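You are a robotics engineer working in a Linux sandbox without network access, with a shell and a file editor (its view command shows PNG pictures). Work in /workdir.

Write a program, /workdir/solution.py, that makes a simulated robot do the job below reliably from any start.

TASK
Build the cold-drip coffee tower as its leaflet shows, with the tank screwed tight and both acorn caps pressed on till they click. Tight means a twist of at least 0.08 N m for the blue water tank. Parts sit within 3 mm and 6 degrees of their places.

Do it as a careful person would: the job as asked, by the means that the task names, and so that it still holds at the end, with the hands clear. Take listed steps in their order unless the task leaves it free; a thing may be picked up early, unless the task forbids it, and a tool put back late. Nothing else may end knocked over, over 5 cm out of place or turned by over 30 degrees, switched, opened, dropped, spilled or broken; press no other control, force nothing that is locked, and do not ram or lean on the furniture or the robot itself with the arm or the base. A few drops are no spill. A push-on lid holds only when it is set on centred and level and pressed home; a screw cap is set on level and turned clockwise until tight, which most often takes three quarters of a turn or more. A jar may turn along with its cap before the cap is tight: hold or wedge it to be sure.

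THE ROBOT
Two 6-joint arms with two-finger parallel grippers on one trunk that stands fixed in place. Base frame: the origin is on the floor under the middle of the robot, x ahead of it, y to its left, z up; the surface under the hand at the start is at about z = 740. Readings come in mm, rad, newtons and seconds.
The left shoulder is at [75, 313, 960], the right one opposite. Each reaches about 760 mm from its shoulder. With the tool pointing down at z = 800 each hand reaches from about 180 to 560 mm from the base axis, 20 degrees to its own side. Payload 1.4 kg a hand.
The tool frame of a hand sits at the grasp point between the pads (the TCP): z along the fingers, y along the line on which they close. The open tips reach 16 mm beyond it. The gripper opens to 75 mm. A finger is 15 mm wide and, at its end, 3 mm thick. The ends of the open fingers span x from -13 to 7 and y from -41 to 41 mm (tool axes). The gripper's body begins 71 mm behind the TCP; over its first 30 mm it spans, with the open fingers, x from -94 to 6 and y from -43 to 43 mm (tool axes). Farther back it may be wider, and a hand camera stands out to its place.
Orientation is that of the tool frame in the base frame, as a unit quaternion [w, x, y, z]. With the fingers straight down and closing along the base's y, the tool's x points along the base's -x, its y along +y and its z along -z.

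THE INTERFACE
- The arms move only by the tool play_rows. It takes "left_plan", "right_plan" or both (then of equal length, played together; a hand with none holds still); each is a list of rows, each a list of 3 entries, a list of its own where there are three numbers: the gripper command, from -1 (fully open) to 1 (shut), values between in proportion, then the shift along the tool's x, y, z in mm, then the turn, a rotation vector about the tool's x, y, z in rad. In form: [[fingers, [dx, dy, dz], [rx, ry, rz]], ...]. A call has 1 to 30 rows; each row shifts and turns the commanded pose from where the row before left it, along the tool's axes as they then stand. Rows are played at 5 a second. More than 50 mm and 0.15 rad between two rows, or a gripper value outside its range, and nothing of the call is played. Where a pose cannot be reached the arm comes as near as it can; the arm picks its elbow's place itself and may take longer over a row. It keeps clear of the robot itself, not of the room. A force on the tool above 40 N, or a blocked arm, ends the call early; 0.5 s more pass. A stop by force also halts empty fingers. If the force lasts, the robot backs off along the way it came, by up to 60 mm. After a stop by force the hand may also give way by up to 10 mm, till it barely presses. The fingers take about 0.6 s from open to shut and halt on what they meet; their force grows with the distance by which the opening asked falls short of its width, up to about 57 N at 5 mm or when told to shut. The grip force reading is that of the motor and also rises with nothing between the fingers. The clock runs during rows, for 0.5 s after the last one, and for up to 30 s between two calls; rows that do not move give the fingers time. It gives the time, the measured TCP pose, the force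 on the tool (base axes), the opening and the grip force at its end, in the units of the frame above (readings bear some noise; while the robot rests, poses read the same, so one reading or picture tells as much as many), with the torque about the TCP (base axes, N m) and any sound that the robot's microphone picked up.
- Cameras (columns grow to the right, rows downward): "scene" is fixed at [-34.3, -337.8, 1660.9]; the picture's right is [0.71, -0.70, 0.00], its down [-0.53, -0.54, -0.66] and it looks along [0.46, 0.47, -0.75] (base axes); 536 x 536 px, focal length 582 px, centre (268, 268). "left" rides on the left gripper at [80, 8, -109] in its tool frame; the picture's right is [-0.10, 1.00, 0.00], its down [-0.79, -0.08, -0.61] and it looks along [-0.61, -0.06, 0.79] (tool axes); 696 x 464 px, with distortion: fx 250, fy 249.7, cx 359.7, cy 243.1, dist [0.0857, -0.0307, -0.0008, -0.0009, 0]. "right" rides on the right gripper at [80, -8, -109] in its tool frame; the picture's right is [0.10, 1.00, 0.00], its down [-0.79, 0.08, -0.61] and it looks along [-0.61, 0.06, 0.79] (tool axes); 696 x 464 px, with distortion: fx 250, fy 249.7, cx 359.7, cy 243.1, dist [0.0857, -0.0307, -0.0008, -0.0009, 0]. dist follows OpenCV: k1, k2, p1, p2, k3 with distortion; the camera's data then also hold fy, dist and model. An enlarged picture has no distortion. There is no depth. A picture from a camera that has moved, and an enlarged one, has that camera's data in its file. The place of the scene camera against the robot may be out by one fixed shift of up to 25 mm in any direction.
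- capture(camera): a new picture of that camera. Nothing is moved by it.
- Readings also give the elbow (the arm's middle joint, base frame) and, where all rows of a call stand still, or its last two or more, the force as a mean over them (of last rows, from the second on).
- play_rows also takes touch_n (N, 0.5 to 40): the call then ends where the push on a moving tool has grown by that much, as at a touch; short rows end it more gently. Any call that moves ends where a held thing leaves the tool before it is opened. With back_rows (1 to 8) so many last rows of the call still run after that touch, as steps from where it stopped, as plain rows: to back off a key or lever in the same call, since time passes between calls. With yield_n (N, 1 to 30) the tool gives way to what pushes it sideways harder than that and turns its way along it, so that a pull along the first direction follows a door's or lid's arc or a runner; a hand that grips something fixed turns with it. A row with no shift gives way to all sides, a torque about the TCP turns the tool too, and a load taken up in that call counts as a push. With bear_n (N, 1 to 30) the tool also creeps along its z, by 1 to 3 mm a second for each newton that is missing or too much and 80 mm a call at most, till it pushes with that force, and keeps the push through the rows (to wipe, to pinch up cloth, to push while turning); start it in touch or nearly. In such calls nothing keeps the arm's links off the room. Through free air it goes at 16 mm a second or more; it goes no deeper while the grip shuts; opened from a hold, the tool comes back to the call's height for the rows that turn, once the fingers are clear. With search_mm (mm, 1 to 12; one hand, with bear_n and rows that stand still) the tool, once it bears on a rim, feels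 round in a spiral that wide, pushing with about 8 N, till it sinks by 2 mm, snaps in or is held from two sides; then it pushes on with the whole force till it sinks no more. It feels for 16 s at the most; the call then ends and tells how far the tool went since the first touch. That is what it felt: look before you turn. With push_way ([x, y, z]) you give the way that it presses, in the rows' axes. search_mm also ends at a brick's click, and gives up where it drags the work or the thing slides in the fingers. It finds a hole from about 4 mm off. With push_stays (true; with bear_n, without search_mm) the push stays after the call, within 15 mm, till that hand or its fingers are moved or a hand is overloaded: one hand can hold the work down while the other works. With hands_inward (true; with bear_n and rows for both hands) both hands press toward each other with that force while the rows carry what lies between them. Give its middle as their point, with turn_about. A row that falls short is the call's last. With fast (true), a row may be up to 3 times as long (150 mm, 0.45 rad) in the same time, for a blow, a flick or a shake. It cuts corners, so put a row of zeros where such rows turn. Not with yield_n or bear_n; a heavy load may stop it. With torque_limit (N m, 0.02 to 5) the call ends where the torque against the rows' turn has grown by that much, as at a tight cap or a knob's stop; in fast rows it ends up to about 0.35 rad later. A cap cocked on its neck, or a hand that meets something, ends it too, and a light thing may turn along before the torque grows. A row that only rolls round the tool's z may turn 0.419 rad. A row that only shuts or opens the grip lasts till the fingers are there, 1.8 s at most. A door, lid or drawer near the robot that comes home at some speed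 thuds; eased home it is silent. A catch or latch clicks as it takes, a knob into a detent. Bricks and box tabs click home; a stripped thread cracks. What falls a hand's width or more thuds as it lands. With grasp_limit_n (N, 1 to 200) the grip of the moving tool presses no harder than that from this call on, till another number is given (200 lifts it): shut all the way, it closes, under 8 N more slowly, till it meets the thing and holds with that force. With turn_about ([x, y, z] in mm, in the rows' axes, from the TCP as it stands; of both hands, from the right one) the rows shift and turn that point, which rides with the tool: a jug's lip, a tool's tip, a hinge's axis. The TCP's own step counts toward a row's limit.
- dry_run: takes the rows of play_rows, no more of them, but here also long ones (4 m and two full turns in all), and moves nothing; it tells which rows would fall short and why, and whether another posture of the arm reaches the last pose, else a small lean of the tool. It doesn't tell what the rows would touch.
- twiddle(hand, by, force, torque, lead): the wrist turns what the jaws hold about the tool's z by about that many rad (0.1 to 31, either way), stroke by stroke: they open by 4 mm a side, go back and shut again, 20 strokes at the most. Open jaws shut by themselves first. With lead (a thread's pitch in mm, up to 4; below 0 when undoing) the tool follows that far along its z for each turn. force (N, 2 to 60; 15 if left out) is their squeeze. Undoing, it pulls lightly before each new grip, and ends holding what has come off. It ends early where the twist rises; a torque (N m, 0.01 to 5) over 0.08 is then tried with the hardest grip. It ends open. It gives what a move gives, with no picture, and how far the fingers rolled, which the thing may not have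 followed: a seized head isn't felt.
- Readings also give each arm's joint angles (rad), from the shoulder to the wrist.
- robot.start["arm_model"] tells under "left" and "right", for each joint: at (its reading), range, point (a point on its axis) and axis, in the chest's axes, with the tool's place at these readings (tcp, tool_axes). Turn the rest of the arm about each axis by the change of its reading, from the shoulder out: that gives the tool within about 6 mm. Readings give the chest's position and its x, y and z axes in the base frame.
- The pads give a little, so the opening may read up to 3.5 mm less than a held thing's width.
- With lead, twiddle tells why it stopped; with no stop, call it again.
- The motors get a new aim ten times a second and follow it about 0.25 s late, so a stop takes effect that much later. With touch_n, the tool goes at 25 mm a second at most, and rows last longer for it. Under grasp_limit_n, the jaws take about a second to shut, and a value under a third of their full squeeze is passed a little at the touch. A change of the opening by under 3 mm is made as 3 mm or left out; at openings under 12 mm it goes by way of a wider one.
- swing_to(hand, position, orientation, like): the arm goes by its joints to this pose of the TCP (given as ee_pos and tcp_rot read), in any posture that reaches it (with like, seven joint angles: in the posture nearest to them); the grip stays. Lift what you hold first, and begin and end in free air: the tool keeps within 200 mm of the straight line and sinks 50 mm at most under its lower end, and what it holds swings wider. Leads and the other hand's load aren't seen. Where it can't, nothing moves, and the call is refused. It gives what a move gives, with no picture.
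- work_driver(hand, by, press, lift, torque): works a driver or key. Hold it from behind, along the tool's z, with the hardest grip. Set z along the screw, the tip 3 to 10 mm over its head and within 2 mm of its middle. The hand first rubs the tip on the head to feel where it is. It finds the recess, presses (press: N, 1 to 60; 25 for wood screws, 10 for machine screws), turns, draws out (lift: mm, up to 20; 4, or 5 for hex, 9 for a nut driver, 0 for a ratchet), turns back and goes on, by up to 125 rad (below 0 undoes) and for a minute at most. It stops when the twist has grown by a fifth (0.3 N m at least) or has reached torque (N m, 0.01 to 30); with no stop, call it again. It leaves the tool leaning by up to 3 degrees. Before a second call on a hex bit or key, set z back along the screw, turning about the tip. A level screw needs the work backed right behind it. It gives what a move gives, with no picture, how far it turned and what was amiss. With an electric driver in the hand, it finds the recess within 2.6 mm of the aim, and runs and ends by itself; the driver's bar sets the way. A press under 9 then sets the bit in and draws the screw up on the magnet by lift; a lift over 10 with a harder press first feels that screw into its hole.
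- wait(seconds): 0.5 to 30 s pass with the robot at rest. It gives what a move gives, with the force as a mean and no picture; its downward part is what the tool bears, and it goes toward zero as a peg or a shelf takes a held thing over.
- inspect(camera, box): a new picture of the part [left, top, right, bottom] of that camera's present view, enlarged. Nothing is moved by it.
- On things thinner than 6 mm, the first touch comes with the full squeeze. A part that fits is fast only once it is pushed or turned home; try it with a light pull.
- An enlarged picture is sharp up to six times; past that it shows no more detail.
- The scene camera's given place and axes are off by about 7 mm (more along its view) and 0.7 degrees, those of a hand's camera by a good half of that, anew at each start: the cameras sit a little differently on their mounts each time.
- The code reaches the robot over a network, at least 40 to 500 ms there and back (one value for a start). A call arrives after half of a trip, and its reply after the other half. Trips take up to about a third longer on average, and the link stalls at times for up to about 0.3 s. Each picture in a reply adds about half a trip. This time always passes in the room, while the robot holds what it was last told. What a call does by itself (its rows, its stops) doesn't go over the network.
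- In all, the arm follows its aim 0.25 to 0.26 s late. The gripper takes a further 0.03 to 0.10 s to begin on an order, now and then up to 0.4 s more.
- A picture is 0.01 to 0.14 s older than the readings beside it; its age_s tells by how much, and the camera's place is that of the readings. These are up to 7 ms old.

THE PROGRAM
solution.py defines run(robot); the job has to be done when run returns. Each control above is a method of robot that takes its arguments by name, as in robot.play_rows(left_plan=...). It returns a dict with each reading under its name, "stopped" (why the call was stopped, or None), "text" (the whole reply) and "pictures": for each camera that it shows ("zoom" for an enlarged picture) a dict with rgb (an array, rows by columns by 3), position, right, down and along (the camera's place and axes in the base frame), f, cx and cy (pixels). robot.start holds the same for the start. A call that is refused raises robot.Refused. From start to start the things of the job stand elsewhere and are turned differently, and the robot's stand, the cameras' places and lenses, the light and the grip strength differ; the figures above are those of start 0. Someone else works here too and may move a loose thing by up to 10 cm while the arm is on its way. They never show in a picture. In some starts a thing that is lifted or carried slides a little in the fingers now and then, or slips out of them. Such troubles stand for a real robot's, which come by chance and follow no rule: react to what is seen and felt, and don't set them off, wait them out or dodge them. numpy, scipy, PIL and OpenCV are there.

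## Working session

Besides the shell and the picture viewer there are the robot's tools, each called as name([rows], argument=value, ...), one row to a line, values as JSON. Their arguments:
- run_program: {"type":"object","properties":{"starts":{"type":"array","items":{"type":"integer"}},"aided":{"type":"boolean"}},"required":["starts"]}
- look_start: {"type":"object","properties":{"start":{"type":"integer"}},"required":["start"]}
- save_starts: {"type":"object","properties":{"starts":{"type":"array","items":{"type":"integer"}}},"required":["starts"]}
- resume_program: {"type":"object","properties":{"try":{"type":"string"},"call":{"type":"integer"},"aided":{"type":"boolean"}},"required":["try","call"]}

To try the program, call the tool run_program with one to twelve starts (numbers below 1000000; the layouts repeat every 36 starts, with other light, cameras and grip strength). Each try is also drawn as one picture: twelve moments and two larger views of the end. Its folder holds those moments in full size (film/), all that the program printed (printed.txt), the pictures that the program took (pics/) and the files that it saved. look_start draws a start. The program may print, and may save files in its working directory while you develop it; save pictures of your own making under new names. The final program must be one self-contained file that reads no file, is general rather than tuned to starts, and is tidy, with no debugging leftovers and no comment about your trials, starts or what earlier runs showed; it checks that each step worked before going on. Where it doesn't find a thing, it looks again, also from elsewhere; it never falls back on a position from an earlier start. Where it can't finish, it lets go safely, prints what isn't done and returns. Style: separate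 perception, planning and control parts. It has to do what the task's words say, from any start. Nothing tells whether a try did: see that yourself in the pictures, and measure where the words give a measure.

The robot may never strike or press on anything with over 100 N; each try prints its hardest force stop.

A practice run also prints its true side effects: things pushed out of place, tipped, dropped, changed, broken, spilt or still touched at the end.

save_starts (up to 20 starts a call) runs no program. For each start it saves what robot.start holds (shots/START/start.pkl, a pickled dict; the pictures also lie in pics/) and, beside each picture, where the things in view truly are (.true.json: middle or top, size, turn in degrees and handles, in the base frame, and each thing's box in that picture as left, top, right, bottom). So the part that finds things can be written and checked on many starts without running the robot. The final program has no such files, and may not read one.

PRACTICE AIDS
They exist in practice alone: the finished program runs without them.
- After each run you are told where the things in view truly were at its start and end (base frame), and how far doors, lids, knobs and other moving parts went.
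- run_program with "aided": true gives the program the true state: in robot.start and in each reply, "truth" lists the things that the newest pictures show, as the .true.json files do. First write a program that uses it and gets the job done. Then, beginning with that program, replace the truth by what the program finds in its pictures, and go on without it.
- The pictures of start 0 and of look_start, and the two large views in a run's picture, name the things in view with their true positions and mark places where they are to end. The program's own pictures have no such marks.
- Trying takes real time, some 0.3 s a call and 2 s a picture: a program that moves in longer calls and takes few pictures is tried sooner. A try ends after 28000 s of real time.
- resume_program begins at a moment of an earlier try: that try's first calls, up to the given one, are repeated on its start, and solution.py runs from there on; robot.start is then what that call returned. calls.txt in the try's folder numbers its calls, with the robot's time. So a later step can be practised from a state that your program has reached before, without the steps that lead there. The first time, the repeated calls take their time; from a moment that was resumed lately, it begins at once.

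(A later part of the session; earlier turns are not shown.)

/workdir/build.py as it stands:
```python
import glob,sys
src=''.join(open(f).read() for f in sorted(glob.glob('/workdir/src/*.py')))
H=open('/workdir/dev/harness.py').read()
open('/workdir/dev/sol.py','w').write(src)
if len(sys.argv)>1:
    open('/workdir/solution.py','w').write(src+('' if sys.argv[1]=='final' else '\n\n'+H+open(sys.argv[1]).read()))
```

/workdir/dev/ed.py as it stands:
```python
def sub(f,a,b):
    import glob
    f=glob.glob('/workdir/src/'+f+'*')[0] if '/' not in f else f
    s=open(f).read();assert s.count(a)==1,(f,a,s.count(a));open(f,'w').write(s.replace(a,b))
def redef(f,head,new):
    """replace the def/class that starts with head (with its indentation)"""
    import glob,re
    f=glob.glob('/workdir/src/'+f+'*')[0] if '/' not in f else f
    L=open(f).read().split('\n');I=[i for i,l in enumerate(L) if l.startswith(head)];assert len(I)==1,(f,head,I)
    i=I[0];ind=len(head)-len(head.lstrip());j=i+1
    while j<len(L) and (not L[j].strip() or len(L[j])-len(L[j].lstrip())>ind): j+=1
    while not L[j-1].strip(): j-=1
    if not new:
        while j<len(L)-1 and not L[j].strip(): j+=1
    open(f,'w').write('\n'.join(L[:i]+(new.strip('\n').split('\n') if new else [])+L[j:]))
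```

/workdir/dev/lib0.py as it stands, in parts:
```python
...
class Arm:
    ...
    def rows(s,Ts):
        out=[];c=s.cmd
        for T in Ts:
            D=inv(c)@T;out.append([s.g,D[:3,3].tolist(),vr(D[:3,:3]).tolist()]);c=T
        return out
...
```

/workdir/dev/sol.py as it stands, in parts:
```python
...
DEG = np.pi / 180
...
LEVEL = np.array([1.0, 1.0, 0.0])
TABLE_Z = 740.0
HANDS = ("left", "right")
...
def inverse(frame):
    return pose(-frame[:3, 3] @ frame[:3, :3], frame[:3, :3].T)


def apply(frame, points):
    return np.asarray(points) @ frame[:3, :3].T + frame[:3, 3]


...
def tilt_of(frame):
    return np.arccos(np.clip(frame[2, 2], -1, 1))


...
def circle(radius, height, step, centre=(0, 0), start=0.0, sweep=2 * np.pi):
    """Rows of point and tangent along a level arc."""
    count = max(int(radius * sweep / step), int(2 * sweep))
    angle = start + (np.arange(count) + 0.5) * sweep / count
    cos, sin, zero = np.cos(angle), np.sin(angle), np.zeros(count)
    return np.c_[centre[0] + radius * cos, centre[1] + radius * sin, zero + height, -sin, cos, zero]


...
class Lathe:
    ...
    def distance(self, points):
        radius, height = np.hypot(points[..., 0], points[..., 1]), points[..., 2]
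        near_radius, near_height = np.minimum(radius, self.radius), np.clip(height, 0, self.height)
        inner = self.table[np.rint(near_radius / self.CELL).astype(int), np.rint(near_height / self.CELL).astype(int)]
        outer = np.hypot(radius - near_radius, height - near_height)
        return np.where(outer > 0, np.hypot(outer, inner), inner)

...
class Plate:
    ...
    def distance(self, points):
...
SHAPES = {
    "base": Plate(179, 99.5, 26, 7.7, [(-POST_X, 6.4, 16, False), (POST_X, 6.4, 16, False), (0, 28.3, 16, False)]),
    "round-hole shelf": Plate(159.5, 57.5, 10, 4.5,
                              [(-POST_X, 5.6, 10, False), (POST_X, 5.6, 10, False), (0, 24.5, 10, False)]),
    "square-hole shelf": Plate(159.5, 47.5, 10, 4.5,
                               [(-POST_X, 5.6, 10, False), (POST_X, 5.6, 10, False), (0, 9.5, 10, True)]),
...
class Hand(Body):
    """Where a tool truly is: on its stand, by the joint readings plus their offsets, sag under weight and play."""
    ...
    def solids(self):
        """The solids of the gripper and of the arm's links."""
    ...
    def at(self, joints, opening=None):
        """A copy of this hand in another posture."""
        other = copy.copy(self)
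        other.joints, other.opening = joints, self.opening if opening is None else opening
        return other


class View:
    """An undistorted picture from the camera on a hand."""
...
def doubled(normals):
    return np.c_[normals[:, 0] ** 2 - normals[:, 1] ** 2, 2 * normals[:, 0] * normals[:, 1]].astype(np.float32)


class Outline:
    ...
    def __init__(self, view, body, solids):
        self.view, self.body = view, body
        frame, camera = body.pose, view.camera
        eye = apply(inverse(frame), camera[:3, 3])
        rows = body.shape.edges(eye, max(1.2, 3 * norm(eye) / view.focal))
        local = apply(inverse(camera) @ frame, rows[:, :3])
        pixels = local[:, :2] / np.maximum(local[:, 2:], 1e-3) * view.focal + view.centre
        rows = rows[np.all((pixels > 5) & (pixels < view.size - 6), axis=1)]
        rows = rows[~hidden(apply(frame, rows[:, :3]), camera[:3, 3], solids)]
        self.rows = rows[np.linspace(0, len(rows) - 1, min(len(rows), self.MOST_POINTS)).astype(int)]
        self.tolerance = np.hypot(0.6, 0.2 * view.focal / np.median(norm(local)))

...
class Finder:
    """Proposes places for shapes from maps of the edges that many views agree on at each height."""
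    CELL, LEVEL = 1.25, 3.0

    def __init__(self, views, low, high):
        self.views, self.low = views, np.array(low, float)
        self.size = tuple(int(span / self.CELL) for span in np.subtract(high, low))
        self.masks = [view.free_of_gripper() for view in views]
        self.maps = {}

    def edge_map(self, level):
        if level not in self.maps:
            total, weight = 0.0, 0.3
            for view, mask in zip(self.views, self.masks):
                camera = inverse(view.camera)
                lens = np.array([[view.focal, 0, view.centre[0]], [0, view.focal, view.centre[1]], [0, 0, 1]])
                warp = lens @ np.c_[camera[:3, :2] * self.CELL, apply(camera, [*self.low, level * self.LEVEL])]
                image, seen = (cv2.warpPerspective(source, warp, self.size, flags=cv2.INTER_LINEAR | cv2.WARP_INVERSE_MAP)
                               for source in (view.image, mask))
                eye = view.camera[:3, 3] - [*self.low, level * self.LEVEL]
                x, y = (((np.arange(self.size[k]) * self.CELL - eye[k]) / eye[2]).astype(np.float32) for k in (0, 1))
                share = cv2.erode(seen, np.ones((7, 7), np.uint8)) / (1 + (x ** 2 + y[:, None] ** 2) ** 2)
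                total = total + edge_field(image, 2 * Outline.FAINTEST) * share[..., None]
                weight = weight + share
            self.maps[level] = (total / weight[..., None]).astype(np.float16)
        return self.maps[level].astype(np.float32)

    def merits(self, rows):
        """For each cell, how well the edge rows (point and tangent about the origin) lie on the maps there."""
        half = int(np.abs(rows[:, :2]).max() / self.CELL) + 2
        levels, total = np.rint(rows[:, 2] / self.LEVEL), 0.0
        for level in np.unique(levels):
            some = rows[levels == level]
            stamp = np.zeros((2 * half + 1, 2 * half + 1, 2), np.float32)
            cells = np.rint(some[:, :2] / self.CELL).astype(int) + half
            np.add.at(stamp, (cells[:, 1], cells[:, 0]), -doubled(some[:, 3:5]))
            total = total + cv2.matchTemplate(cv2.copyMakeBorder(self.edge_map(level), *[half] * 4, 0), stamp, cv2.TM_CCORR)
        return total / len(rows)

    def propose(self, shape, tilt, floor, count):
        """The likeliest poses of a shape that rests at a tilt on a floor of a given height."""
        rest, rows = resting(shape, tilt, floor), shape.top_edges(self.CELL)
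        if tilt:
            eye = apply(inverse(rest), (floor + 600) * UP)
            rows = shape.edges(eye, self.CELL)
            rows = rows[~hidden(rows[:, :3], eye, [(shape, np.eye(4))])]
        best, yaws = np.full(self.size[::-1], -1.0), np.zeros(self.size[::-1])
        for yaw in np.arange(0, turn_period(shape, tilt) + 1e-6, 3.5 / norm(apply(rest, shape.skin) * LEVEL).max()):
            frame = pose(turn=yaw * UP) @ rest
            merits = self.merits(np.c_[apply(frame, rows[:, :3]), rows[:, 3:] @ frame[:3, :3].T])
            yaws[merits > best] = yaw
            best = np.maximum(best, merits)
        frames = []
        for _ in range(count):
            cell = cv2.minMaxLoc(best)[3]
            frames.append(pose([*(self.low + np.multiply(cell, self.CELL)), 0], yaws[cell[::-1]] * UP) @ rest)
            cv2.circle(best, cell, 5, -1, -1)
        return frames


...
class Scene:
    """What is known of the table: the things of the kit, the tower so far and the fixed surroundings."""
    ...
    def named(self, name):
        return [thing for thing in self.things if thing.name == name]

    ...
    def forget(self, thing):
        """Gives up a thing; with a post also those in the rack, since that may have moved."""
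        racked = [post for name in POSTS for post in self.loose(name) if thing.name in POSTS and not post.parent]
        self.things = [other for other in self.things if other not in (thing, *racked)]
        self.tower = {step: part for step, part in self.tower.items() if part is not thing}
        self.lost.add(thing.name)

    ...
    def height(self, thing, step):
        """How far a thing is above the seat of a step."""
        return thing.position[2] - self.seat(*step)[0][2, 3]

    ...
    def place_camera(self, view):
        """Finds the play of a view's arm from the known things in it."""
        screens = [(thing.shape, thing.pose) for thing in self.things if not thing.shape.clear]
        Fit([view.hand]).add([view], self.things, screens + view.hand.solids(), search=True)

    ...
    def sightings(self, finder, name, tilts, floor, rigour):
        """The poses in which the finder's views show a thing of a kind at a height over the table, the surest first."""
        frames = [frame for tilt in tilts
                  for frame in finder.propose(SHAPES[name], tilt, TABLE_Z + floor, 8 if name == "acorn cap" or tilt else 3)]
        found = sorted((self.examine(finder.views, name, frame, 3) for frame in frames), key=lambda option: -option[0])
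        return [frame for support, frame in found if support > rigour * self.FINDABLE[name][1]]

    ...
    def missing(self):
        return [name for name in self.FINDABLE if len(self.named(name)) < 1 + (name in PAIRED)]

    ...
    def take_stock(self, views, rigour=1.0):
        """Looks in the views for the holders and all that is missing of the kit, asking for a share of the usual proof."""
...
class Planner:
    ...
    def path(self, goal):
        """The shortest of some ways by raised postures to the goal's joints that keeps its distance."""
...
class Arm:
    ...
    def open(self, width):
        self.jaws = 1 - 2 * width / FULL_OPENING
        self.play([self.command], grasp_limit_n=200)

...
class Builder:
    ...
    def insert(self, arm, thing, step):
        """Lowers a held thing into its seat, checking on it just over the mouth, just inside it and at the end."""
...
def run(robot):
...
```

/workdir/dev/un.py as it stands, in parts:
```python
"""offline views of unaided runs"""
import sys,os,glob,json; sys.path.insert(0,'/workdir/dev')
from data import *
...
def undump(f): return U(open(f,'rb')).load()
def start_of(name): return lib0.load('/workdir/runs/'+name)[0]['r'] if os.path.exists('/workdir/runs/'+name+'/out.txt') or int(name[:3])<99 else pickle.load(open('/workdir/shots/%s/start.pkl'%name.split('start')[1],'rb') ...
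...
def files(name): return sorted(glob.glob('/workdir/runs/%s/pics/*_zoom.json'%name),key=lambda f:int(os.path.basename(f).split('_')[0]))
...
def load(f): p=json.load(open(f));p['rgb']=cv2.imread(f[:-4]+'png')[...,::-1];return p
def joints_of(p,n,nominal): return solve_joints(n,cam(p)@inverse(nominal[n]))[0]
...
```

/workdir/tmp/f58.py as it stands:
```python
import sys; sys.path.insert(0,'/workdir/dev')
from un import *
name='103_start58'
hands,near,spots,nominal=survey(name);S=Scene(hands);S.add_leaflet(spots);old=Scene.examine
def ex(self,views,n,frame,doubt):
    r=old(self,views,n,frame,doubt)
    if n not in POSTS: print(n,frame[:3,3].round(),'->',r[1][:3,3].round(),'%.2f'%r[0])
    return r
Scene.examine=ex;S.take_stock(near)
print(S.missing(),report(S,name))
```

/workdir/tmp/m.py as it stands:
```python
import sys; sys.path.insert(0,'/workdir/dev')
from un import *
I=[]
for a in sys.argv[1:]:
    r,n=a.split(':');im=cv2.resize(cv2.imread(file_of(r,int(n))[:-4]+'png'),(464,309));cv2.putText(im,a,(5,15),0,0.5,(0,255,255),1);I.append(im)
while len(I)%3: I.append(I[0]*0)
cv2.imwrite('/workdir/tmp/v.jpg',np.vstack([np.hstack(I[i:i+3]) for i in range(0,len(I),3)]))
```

run_program(starts=[144,57])

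```text
start 144: the program ran to its end; ended at 1824 s after 1008 calls; force stops 0; side effects: none; picture: runs/104_start144/film.png
truly, at the start (base frame, mm): tower base middle [523.0, 222.0, 753.0], turned -66.0 degrees; cork pad middle [420.0, 593.0, 756.0], turned -96.0 degrees; small carafe middle [368.0, 492.0, 770.0], turned -67.0 degrees; carafe funnel middle [342.0, 392.0, 750.0], turned -96.0 degrees; two-pin post middle [631.0, 4.0, 809.0], turned -111.0 degrees; two-pin post middle [609.0, -52.0, 809.0], turned -111.0 degrees; round-hole shelf middle [485.0, 425.0, 757.0], turned -89.0 degrees; brass collar middle [362.0, 315.0, 747.0], turned -90.0 degrees; amber brew cup middle [352.0, 217.0, 770.0], turned -115.0 degrees; stemmed filter middle [356.0, 146.0, 765.0], turned -86.0 degrees; drip dish middle [349.0, 64.0, 747.0], turned -58.0 degrees; socket post middle [587.0, -108.0, 798.0], turned -111.0 degrees; socket post middle [565.0, -164.0, 798.0], turned -111.0 degrees; square-hole shelf middle [578.0, 427.0, 757.0], turned -89.0 degrees; drip valve middle [459.0, 64.0, 772.0], turned -81.0 degrees; tank lid middle [383.0, -138.0, 752.0], turned -125.0 degrees
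truly, at the end (base frame, mm): tower base middle [523.0, 222.0, 753.0], turned -66.0 degrees; cork pad middle [523.0, 222.0, 754.0], turned -126.0 degrees; small carafe middle [523.0, 221.0, 789.0], turned -40.0 degrees; carafe funnel middle [523.0, 221.0, 821.0], turned -126.0 degrees; two-pin post middle [578.0, 600.0, 749.0], turned -180.0 degrees; two-pin post middle [496.0, 280.0, 813.0], turned -79.0 degrees; round-hole shelf middle [485.0, 425.0, 757.0], turned -89.0 degrees; brass collar middle [362.0, 315.0, 747.0], turned -90.0 degrees; amber brew cup middle [352.0, 217.0, 770.0], turned -115.0 degrees; stemmed filter middle [356.0, 146.0, 765.0], turned -86.0 degrees; drip dish middle [349.0, 64.0, 747.0], turned -58.0 degrees; socket post middle [586.0, -107.0, 798.0], turned -110.0 degrees; socket post middle [565.0, -164.0, 798.0], turned -110.0 degrees; square-hole shelf middle [578.0, 427.0, 757.0], turned -89.0 degrees; drip valve middle [459.0, 64.0, 772.0], turned -81.0 degrees; tank lid middle [383.0, -138.0, 752.0], turned -125.0 degrees
left [('two-pin post', -1), ('round-hole shelf', 0), ('collar', 0)]

start 57: the program ran to its end; ended at 271 s after 170 calls; force stops 0; side effects: none; picture: runs/104_start57/film.png
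truly, at the start (base frame, mm): tower base middle [553.0, 220.0, 753.0], turned -99.0 degrees; cork pad middle [375.0, 630.0, 756.0], turned -64.0 degrees; small carafe middle [381.0, 487.0, 770.0], turned -78.0 degrees; carafe funnel middle [331.0, 404.0, 750.0], turned -79.0 degrees; two-pin post middle [653.0, 45.0, 809.0], turned -102.0 degrees; two-pin post middle [640.0, -14.0, 809.0], turned -102.0 degrees; round-hole shelf middle [482.0, 495.0, 757.0], turned -82.0 degrees; brass collar middle [371.0, 323.0, 747.0], turned -120.0 degrees; amber brew cup middle [431.0, 214.0, 770.0], turned -103.0 degrees; stemmed filter middle [409.0, 142.0, 765.0], turned -76.0 degrees; drip dish middle [340.0, 74.0, 747.0], turned -86.0 degrees; socket post middle [627.0, -73.0, 798.0], turned -102.0 degrees; socket post middle [614.0, -131.0, 798.0], turned -102.0 degrees; square-hole shelf middle [574.0, 509.0, 757.0], turned -82.0 degrees; drip valve middle [502.0, 47.0, 772.0], turned -86.0 degrees; tank lid middle [465.0, -177.0, 752.0], turned -79.0 degrees
truly, at the end (base frame, mm): tower base middle [553.0, 220.0, 753.0], turned -99.0 degrees; cork pad middle [375.0, 630.0, 756.0], turned -64.0 degrees; small carafe middle [381.0, 487.0, 770.0], turned -78.0 degrees; carafe funnel middle [331.0, 404.0, 750.0], turned -79.0 degrees; two-pin post middle [653.0, 45.0, 809.0], turned -102.0 degrees; two-pin post middle [640.0, -14.0, 809.0], turned -102.0 degrees; round-hole shelf middle [482.0, 495.0, 757.0], turned -82.0 degrees; brass collar middle [371.0, 323.0, 747.0], turned -120.0 degrees; amber brew cup middle [364.0, 219.0, 766.0], turned -180.0 degrees; stemmed filter middle [420.0, 128.0, 752.0], turned -158.0 degrees; drip dish middle [340.0, 74.0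, 747.0], turned -86.0 degrees; socket post middle [627.0, -73.0, 798.0], turned -102.0 degrees; socket post middle [614.0, -131.0, 798.0], turned -102.0 degrees; square-hole shelf middle [574.0, 509.0, 757.0], turned -82.0 degrees; drip valve middle [502.0, 47.0, 772.0], turned -86.0 degrees; tank lid middle [465.0, -177.0, 752.0], turned -79.0 degrees
left [('cork pad', 0), ('carafe', 0), ('funnel', 0), ('two-pin post', 1), ('two-pin post', -1), ('round-hole shelf', 0), ('collar', 0), ('cup', 0), ('filter', 0), ('dish', 0), ('socket post', 1), ('socket post', -1), ('square-hole shelf', 0), ('acorn cap', 1), ('acorn cap', -1), ('valve', 0), ('tank', 0), ('lid', 0)]
```

```bash
cd /workdir; for r in 144 57; do echo == $r; grep -E "TOPPLE|topple|examine|SET DOWN|FAIL|Trying|STEP|TEXT|CHECKPOINT" runs/104_start$r/out.txt | cut -c1-230 | awk '{k=$1$2; if(k==p && $1=="examine"){n++; if(n>7) next} else n=0; p=k; print}' | head -70; done
```

```text
== 144
CHECKPOINT survey call 73 t 67.2 cpu 77 rss 235 13:30
TOPPLE carafe [ 390.   500.   768.8 -127.3    0.   127.3]
SET DOWN carafe [ 390.   500.   768.8 -127.3    0.   127.3] call 82
after topple call 95
NO TOPPLE funnel
TOPPLE two-pin post [580.  661.  750.7  69.3  69.3 -69.3]
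SET DOWN two-pin post [580.  661.  750.7  69.3  69.3 -69.3] call 111
after topple call 123
NO TOPPLE collar
  examine carafe [390.5 500.9 766.8] 90 0.58
  examine two-pin post [608.4 -53.4 748. ] 0 0.82
  examine two-pin post [ 564.6 -165.3  748. ] 0 0.43
  examine two-pin post [ 586.5 -109.3  748. ] 0 0.49
  examine two-pin post [608.3 -53.4 740. ] 0 0.61
  examine two-pin post [608.3 -53.4 740. ] 0 0.61
  examine two-pin post [608.4 -53.4 748. ] 0 0.82
  examine two-pin post [ 564.6 -165.3  748. ] 0 0.43
  examine two-pin post [ 586.5 -109.3  748. ] 0 0.49
STEP ('cork pad', 0)
CHECKPOINT 0 call 262 t 430.5 cpu 319 rss 237 13:39
STEP ('carafe', 0)
SET DOWN carafe [360.  530.  766.8  69.3  69.3 -69.3] call 270
  examine carafe [357.6 530.6 766.8] 90 0.35
CHECKPOINT 1 call 420 t 715.8 cpu 517 rss 237 13:47
STEP ('funnel', 0)
CHECKPOINT 2 call 456 t 761.0 cpu 523 rss 237 13:48
STEP ('two-pin post', 1)
FAIL Lost("the two-pin post isn't where it should be") [('build', 2163), ('put_in', 2126), ('fetch', 2119), ('pick', 1843), ('check_standing', 1836)]
Trying again: the two-pin post isn't where it should be.
  examine two-pin post [607.9 -53.5 748. ] 0 0.72
  examine two-pin post [ 564.4 -165.3  748. ] 0 0.46
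  examine two-pin post [ 586.2 -109.4  748. ] 0 0.48
  examine two-pin post [607.7 -53.6 740. ] 0 0.50
  examine two-pin post [607.7 -53.6 740. ] 0 0.50
  examine two-pin post [607.9 -53.5 748. ] 0 0.72
  examine two-pin post [ 564.4 -165.3  748. ] 0 0.46
  examine two-pin post [ 586.2 -109.4  748. ] 0 0.48
STEP ('two-pin post', 1)
CHECKPOINT 3 call 600 t 1025.0 cpu 720 rss 237 13:55
STEP ('two-pin post', -1)
FAIL Lost("the two-pin post isn't where it should be") [('build', 2163), ('put_in', 2126), ('fetch', 2121), ('relay', 2097), ('turn_over', 2091), ('move', 2078), ('pick', 1843), ('check_standing', 1836)]
Trying again: the two-pin post isn't where it should be.
  examine two-pin post [ 564.7 -165.1  748. ] 0 0.37
  examine two-pin post [ 585.8 -108.9  748. ] 0 0.40
  examine two-pin post [496.  279.2 740. ] 0 0.53
  examine two-pin post [496.  279.2 740. ] 0 0.53
  examine two-pin post [ 564.7 -165.1  748. ] 0 0.37
  examine two-pin post [ 585.8 -108.9  748. ] 0 0.40
  examine two-pin post [ 564.7 -165.3  748. ] 0 0.45
  examine two-pin post [ 585.8 -108.9  748. ] 0 0.48
STEP ('two-pin post', -1)
FAIL Lost("the two-pin post isn't where it should be") [('build', 2163), ('put_in', 2126), ('fetch', 2119), ('pick', 1843), ('check_standing', 1836)]
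Trying again: the two-pin post isn't where it should be.
  examine two-pin post [ 564.8 -165.   748. ] 0 0.36
  examine two-pin post [ 585.8 -108.8  748. ] 0 0.37
  examine two-pin post [496.3 279.7 740. ] 0 0.49
  examine two-pin post [496.3 279.7 740. ] 0 0.49
  examine two-pin post [ 564.8 -165.   748. ] 0 0.36
  examine two-pin post [ 585.8 -108.8  748. ] 0 0.37
  examine two-pin post [ 564.8 -165.2  748. ] 0 0.49
  examine two-pin post [ 585.9 -108.8  748. ] 0 0.46
STEP ('two-pin post', -1)
FAIL Lost("the two-pin post isn't where it should be") [('build', 2163), ('put_in', 2126), ('fetch', 2119), ('pick', 1843), ('check_standing', 1836)]
Trying again: the two-pin post isn't where it should be.
  examine two-pin post [ 564.8 -165.   748. ] 0 0.45
  examine two-pin post [ 585.8 -108.7  748. ] 0 0.50
  examine two-pin post [496.  279.3 740. ] 0 0.56
  examine two-pin post [496.  279.3 740. ] 0 0.56
  examine two-pin post [ 564.8 -165.   748. ] 0 0.45
  examine two-pin post [ 585.8 -108.7  748. ] 0 0.50
== 57
CHECKPOINT survey call 123 t 161.8 cpu 100 rss 242 13:32
NO TOPPLE two-pin post
TOPPLE cup [360.  250.  767.5  69.3  69.3 -69.3]
SET DOWN cup [360.  250.  767.5  69.3  69.3 -69.3] call 131
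after topple call 142
TOPPLE filter [420.   95.  758.7 -69.3  69.3  69.3]
SET DOWN filter [420.   95.  758.7 -69.3  69.3  69.3] call 156
after topple call 168
TOPPLE dish [360.  -93.5 794.6  90.7  90.7 -52.4]
FAIL Setback('the right arm stopped: out of reach') [('run', 2411), ('topple', 2392), ('pick', 1842), ('go', 1783), ('travel', 1777), ('follow', 1608), ('play', 1598)]
```

```bash
cd /workdir && grep -E "examine.* 90 |STEP" runs/104_start144/out.txt | cut -c1-100 | head -40; grep -h "CHECKPOINT survey" runs/103_*/out.txt | cut -c1-50; python3 tmp/m.py 104_start144:95 104_start144:123 104_start57:142 104_start57:168 $(grep inspect runs/104_start144/calls.txt | awk '$1>124 && $1<152 {printf "104_start144:%d ", $1}' | cut -d' ' -f7-12) $(grep inspect runs/104_start144/calls.txt | awk '$1>262 && $1<272 {printf "104_start144:%d ", $1}')
```

```text
  examine carafe [390.5 500.9 766.8] 90 0.58
  examine two-pin post [456.4 338.8 748.7] 90 0.33
STEP ('cork pad', 0)
STEP ('carafe', 0)
  examine carafe [357.6 530.6 766.8] 90 0.35
STEP ('funnel', 0)
STEP ('two-pin post', 1)
  examine two-pin post [456.6 347.6 748.7] 90 0.35
STEP ('two-pin post', 1)
STEP ('two-pin post', -1)
STEP ('two-pin post', -1)
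  examine two-pin post [456.3 347.6 748.7] 90 0.34
  examine two-pin post [456.6 339.3 748.7] 90 0.35
STEP ('two-pin post', -1)
STEP ('two-pin post', -1)
CHECKPOINT survey call 73 t 70.3 cpu 73 rss 234 11
CHECKPOINT survey call 73 t 63.3 cpu 72 rss 231 11
CHECKPOINT survey call 73 t 67.1 cpu 70 rss 231 11
CHECKPOINT survey call 73 t 95.5 cpu 70 rss 236 11
CHECKPOINT survey call 73 t 91.0 cpu 69 rss 235 11
CHECKPOINT survey call 73 t 79.5 cpu 71 rss 231 11
CHECKPOINT survey call 73 t 73.6 cpu 72 rss 238 11
CHECKPOINT survey call 73 t 63.5 cpu 75 rss 231 11
CHECKPOINT survey call 73 t 61.6 cpu 72 rss 236 11
CHECKPOINT survey call 73 t 85.8 cpu 69 rss 231 11
CHECKPOINT survey call 73 t 73.0 cpu 71 rss 232 11
```

View /workdir/tmp/v.jpg

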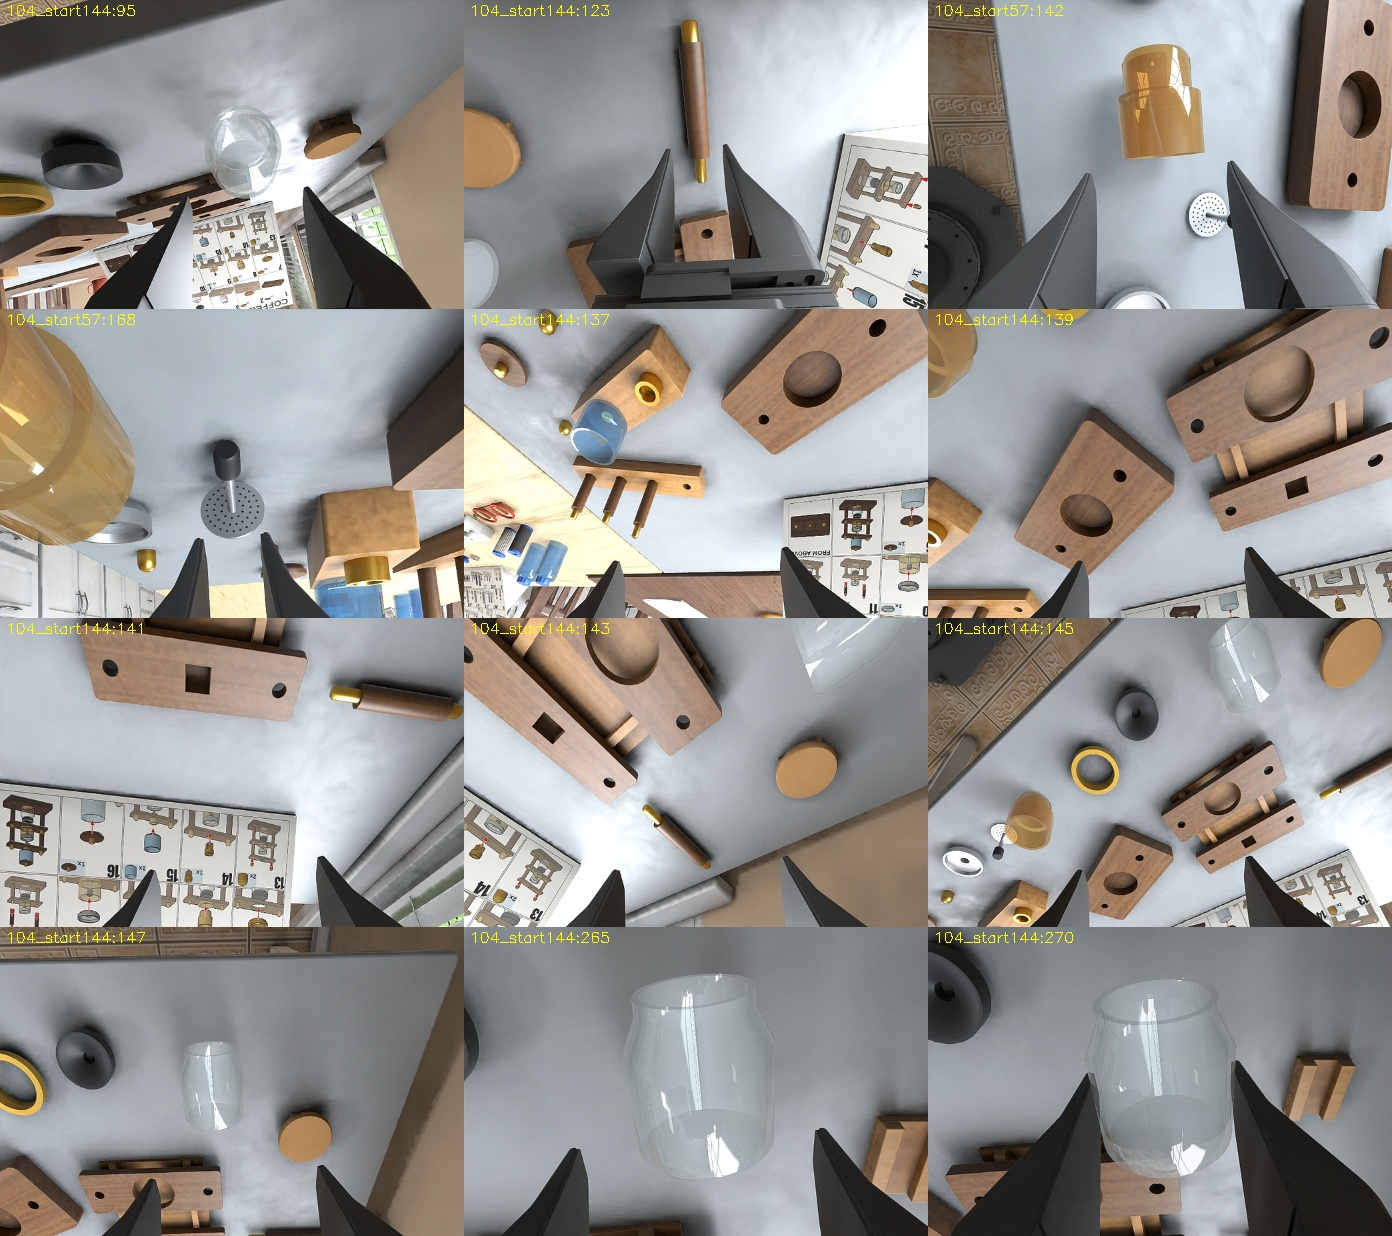

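```bash
cd /workdir; cat > tmp/e.py <<'EOF'
import sys; sys.path.insert(0,'/workdir/dev')
from ed import *
redef('43','    def merits','''    def merits(self, rows):
        """For each cell, how well the edge rows (point and tangent about the origin) lie on the maps there."""
        half, (width, height) = int(np.abs(rows[:, :2]).max() / self.CELL) + 1, self.size
        levels, total = np.rint(rows[:, 2] / self.LEVEL), np.zeros((height, width), np.float32)
        for level in np.unique(levels):
            some = rows[levels == level]
            layers = [cv2.copyMakeBorder(layer, *[half] * 4, cv2.BORDER_CONSTANT) for layer in self.edge_map(level)]
            for (x, y), weights in zip(np.rint(some[:, :2] / self.CELL).astype(int) + half, -doubled(some[:, 3:5])):
                for layer, weight in zip(layers, weights):
                    cv2.scaleAdd(layer[y:y + height, x:x + width], float(weight), total, total)
        return total / len(rows)

    def vacant(self, floor, solids):
        """For each cell, whether none of the solids takes up the room just over a floor there."""
        spots = np.array(list(itertools.product(*(np.arange(2, count, 4) * self.CELL for count in self.size), [floor + 2])))
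        gaps = np.min([shape.distance(apply(inverse(frame), spots + [*self.low, 0])) for shape, frame in solids], axis=0)
        return cv2.resize(gaps.reshape(len(range(2, self.size[0], 4)), -1).T, self.size) > 0

''')
sub('43','''            self.maps[level] = (total / weight[..., None]).astype(np.float16)
        return self.maps[level].astype(np.float32)
''','''            self.maps[level] = (127 * total.transpose(2, 0, 1) / weight).astype(np.int8, order="C")
        return self.maps[level] * np.float32(1 / 127)
''')
sub('43','''    def propose(self, shape, tilt, floor, count):
        """The likeliest poses of a shape that rests at a tilt on a floor of a given height."""''','''    def propose(self, shape, tilt, floor, count, solids):
        """The likeliest poses of a shape that rests at a tilt on a floor of a given height; a fallen one shuns the solids."""''')
sub('43','''        best, yaws = np.full''','''        rows = rows[np.linspace(0, len(rows) - 1, min(len(rows), self.MOST_POINTS)).astype(int)]
        best, yaws = np.full''')
sub('43','''        frames = []
''','''        frames, best = [], best * self.vacant(floor, solids) if tilt else best
''')
sub('43','cv2.circle(best, cell, 5, -1, -1)','cv2.circle(best, cell, int(shape.height / 4) if tilt else 5, -1, -1)')
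sub('43','''    CELL, LEVEL = 1.25, 3.0
''','''    CELL, LEVEL = 1.25, 3.0
    MOST_POINTS = 150
''')
sub('44','''        frames = [frame for tilt in tilts
                  for frame in finder.propose(SHAPES[name], tilt, TABLE_Z + floor, 8 if name == "acorn cap" or tilt else 3)]
''','''        solids, frames = self.fixtures + [(thing.shape, thing.pose) for thing in self.things], []
        for tilt in tilts:
            frames += finder.propose(SHAPES[name], tilt, TABLE_Z + floor, 8 if tilt or name == "acorn cap" else 3, solids)
''')
EOF
python3 tmp/e.py; python3 build.py; cat > tmp/f61.py <<'EOF'
import sys; sys.path.insert(0,'/workdir/dev')
from un import *
cv2.setNumThreads(1)
name='104_start144'
st=start_of(name);nominal={n:Hand(n,st).mount for n in HANDS};S=undump('runs/%s/L/state_survey.pkl'%name)[0];S.forget(S.named('carafe')[0]);S.forget(S.named('two-pin post')[0])
C=[int(l.split()[0]) for l in open('/workdir/runs/%s/calls.txt'%name) if 'inspect' in l];F=files(name);L=lib0.load('runs/'+name)
views=[];t=time.time()
for c,f in zip(C,F):
    if 124<c<175:
        n=L[c]['kw']['camera'];p=load(f);h=S.hands[n].at(joints_of(p,n,nominal),75);h.deviation=np.zeros(6);views.append(View(p,h));S.place_camera(views[-1])
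print(len(views),time.time()-t)
old=Scene.examine
def ex(self,views,n,frame,doubt):
    r=old(self,views,n,frame,doubt)
    if tilt_of(frame)>0.1: print(n,frame[:3,3].round(),'%.0f'%(tilt_of(frame)/DEG),'->',r[1][:3,3].round(),'%.2f'%r[0])
    return r
Scene.examine=ex;t=time.time()
import cProfile,pstats
cProfile.run('S.take_stock(views)','tmp/prof');print(S.missing(),time.time()-t)
pstats.Stats('tmp/prof').sort_stats('cumtime').print_stats('merits|edge_map|examine|vacant|propose')
EOF
sed -i "s/103_start58/103_start57/; s/if n not in POSTS: print/if r[0]>0.4: print/" tmp/f58.py; export OMP_NUM_THREADS=1 OPENBLAS_NUM_THREADS=1; (time python3 tmp/f58.py) > tmp/m2.txt 2>&1 & python3 tmp/f61.py | grep -v "^$" | cut -c1-150 | head -50; wait; cat tmp/m2.txt | head -50
```

```text
24 4.79150390625
carafe [391. 500. 767.] 90 -> [390. 501. 767.] 0.57
carafe [ 300. -293.  767.] 90 -> [ 299. -292.  767.] 0.21
carafe [703. 209. 767.] 90 -> [703. 209. 767.] 0.11
carafe [ 378. -288.  767.] 90 -> [ 378. -288.  767.] 0.17
carafe [ 508. -314.  767.] 90 -> [ 507. -314.  767.] 0.16
carafe [ 602. -313.  767.] 90 -> [ 603. -313.  767.] 0.13
carafe [300. 520. 767.] 90 -> [299. 520. 767.] 0.13
carafe [704. 169. 767.] 90 -> [703. 169. 767.] 0.07
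carafe [395. 579. 800.] 180 -> [395. 579. 800.] 0.11
carafe [ 356. -154.  800.] 180 -> [ 356. -154.  800.] 0.09
carafe [330.  42. 800.] 180 -> [330.  42. 800.] 0.18
carafe [344. 302. 800.] 180 -> [344. 302. 800.] 0.14
carafe [ 360. -318.  800.] 180 -> [ 360. -317.  800.] 0.13
carafe [ 295. -318.  800.] 180 -> [ 295. -317.  800.] 0.12
carafe [ 360. -126.  800.] 180 -> [ 360. -127.  800.] 0.10
carafe [ 529. -315.  800.] 180 -> [ 529. -315.  800.] 0.13
two-pin post [712. 148. 749.] 90 -> [712. 148. 749.] 0.16
two-pin post [429. 265. 749.] 90 -> [429. 265. 749.] 0.16
two-pin post [445. 229. 749.] 90 -> [445. 229. 749.] 0.16
two-pin post [714. 209. 749.] 90 -> [714. 209. 749.] 0.21
two-pin post [407.  60. 749.] 90 -> [407.  60. 749.] 0.20
two-pin post [446. 485. 749.] 90 -> [446. 484. 749.] 0.12
two-pin post [722. 560. 749.] 90 -> [724. 560. 749.] 0.23
two-pin post [575. 658. 749.] 90 -> [574. 659. 749.] 0.25
two-pin post [436. 467. 775.] 90 -> [436. 467. 775.] 0.19
two-pin post [427.  49. 775.] 90 -> [427.  49. 775.] 0.25
two-pin post [421.  87. 775.] 90 -> [420.  87. 775.] 0.27
two-pin post [419. 244. 775.] 90 -> [419. 244. 775.] 0.17
two-pin post [438. 505. 775.] 90 -> [438. 505. 775.] 0.17
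two-pin post [424. 281. 775.] 90 -> [424. 282. 775.] 0.19
two-pin post [573. -24. 775.] 90 -> [573. -25. 775.] 0.17
two-pin post [393. 664. 775.] 90 -> [392. 663. 775.] 0.20
['two-pin post'] 70.08915829658508
Mon Jan  4 14:21:56 2027    tmp/prof
         7045373 function calls (7007367 primitive calls) in 70.069 seconds
   Ordered by: cumulative time
   List reduced from 293 to 6 due to restriction <'merits|edge_map|examine|vacant|propose'>
   ncalls  tottime  percall  cumtime  percall filename:lineno(function)
       11    1.397    0.127   52.819    4.802 /workdir/dev/sol.py:1080(propose)
      477    1.900    0.004   50.768    0.106 /workdir/dev/sol.py:1062(merits)
     1700    4.444    0.003   23.068    0.014 /workdir/dev/sol.py:1045(edge_map)
       69    0.040    0.001   17.177    0.249 /workdir/dev/sol.py:1198(examine)
        4    0.059    0.015    0.431    0.108 /workdir/dev/sol.py:1074(vacant)
        6    0.000    0.000    0.006    0.001 /workdir/dev/sol.py:1233(is_vacant)
base [552. 220. 740.] -> [552. 220. 740.] 0.78
round-hole shelf [480. 495. 752.] -> [481. 495. 752.] 0.82
round-hole shelf [481. 489. 752.] -> [481. 489. 752.] 0.47
square-hole shelf [572. 509. 752.] -> [573. 508. 752.] 0.85
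square-hole shelf [574. 498. 752.] -> [574. 498. 752.] 0.50
square-hole shelf [575. 489. 752.] -> [576. 489. 752.] 0.45
rack [631. -44. 740.] -> [632. -44. 740.] 0.59
rack [629. -58. 740.] -> [630. -57. 740.] 0.51
rack [630. -51. 740.] -> [631. -51. 740.] 0.51
block [505.  -9. 740.] -> [505.  -8. 740.] 0.73
block [504.   1. 740.] -> [504.   1. 740.] 0.51
block [505. -19. 740.] -> [505. -19. 740.] 0.50
carafe [380. 486. 740.] -> [380. 486. 740.] 0.68
funnel [330. 405. 740.] -> [330. 404. 740.] 0.73
collar [369. 322. 740.] -> [369. 322. 740.] 0.82
cup [429. 214. 740.] -> [430. 214. 740.] 0.58
filter [408. 141. 740.] -> [408. 141. 740.] 0.70
dish [339.  72. 740.] -> [339.  73. 740.] 0.74
valve [501.  46. 749.] -> [502.  47. 749.] 0.77
tank [508. -38. 770.] -> [507. -38. 770.] 0.63
lid [ 465. -178.  740.] -> [ 464. -178.  740.] 0.73
acorn cap [332. -41. 740.] -> [332. -42. 740.] 0.71
acorn cap [444. -62. 740.] -> [444. -63. 740.] 0.70
two-pin post [651.  44. 748.] -> [652.  44. 748.] 0.61
two-pin post [639. -14. 748.] -> [639. -15. 748.] 0.67
socket post [626. -73. 746.] -> [627. -73. 746.] 0.74
socket post [ 613. -132.  746.] -> [ 614. -132.  746.] 0.67
two-pin post [ 613. -132.  748.] -> [ 614. -132.  748.] 0.49
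two-pin post [626. -73. 748.] -> [626. -73. 748.] 0.53
socket post [639. -14. 746.] -> [639. -15. 746.] 0.52
socket post [651.  44. 746.] -> [652.  44. 746.] 0.44
two-pin post [651.  44. 748.] -> [652.  44. 748.] 0.61
two-pin post [639. -14. 748.] -> [639. -15. 748.] 0.67
socket post [626. -73. 746.] -> [627. -73. 746.] 0.74
socket post [ 613. -132.  746.] -> [ 614. -132.  746.] 0.67
two-pin post [ 613. -132.  748.] -> [ 614. -132.  748.] 0.49
two-pin post [626. -73. 748.] -> [626. -73. 748.] 0.53
socket post [639. -14. 746.] -> [640. -15. 746.] 0.74
socket post [651.  44. 746.] -> [653.  44. 746.] 0.58
cork pad [375. 630. 752.] -> [374. 629. 752.] 0.63
[] []

real	0m51.958s
user	0m48.255s
sys	0m2.702s
```

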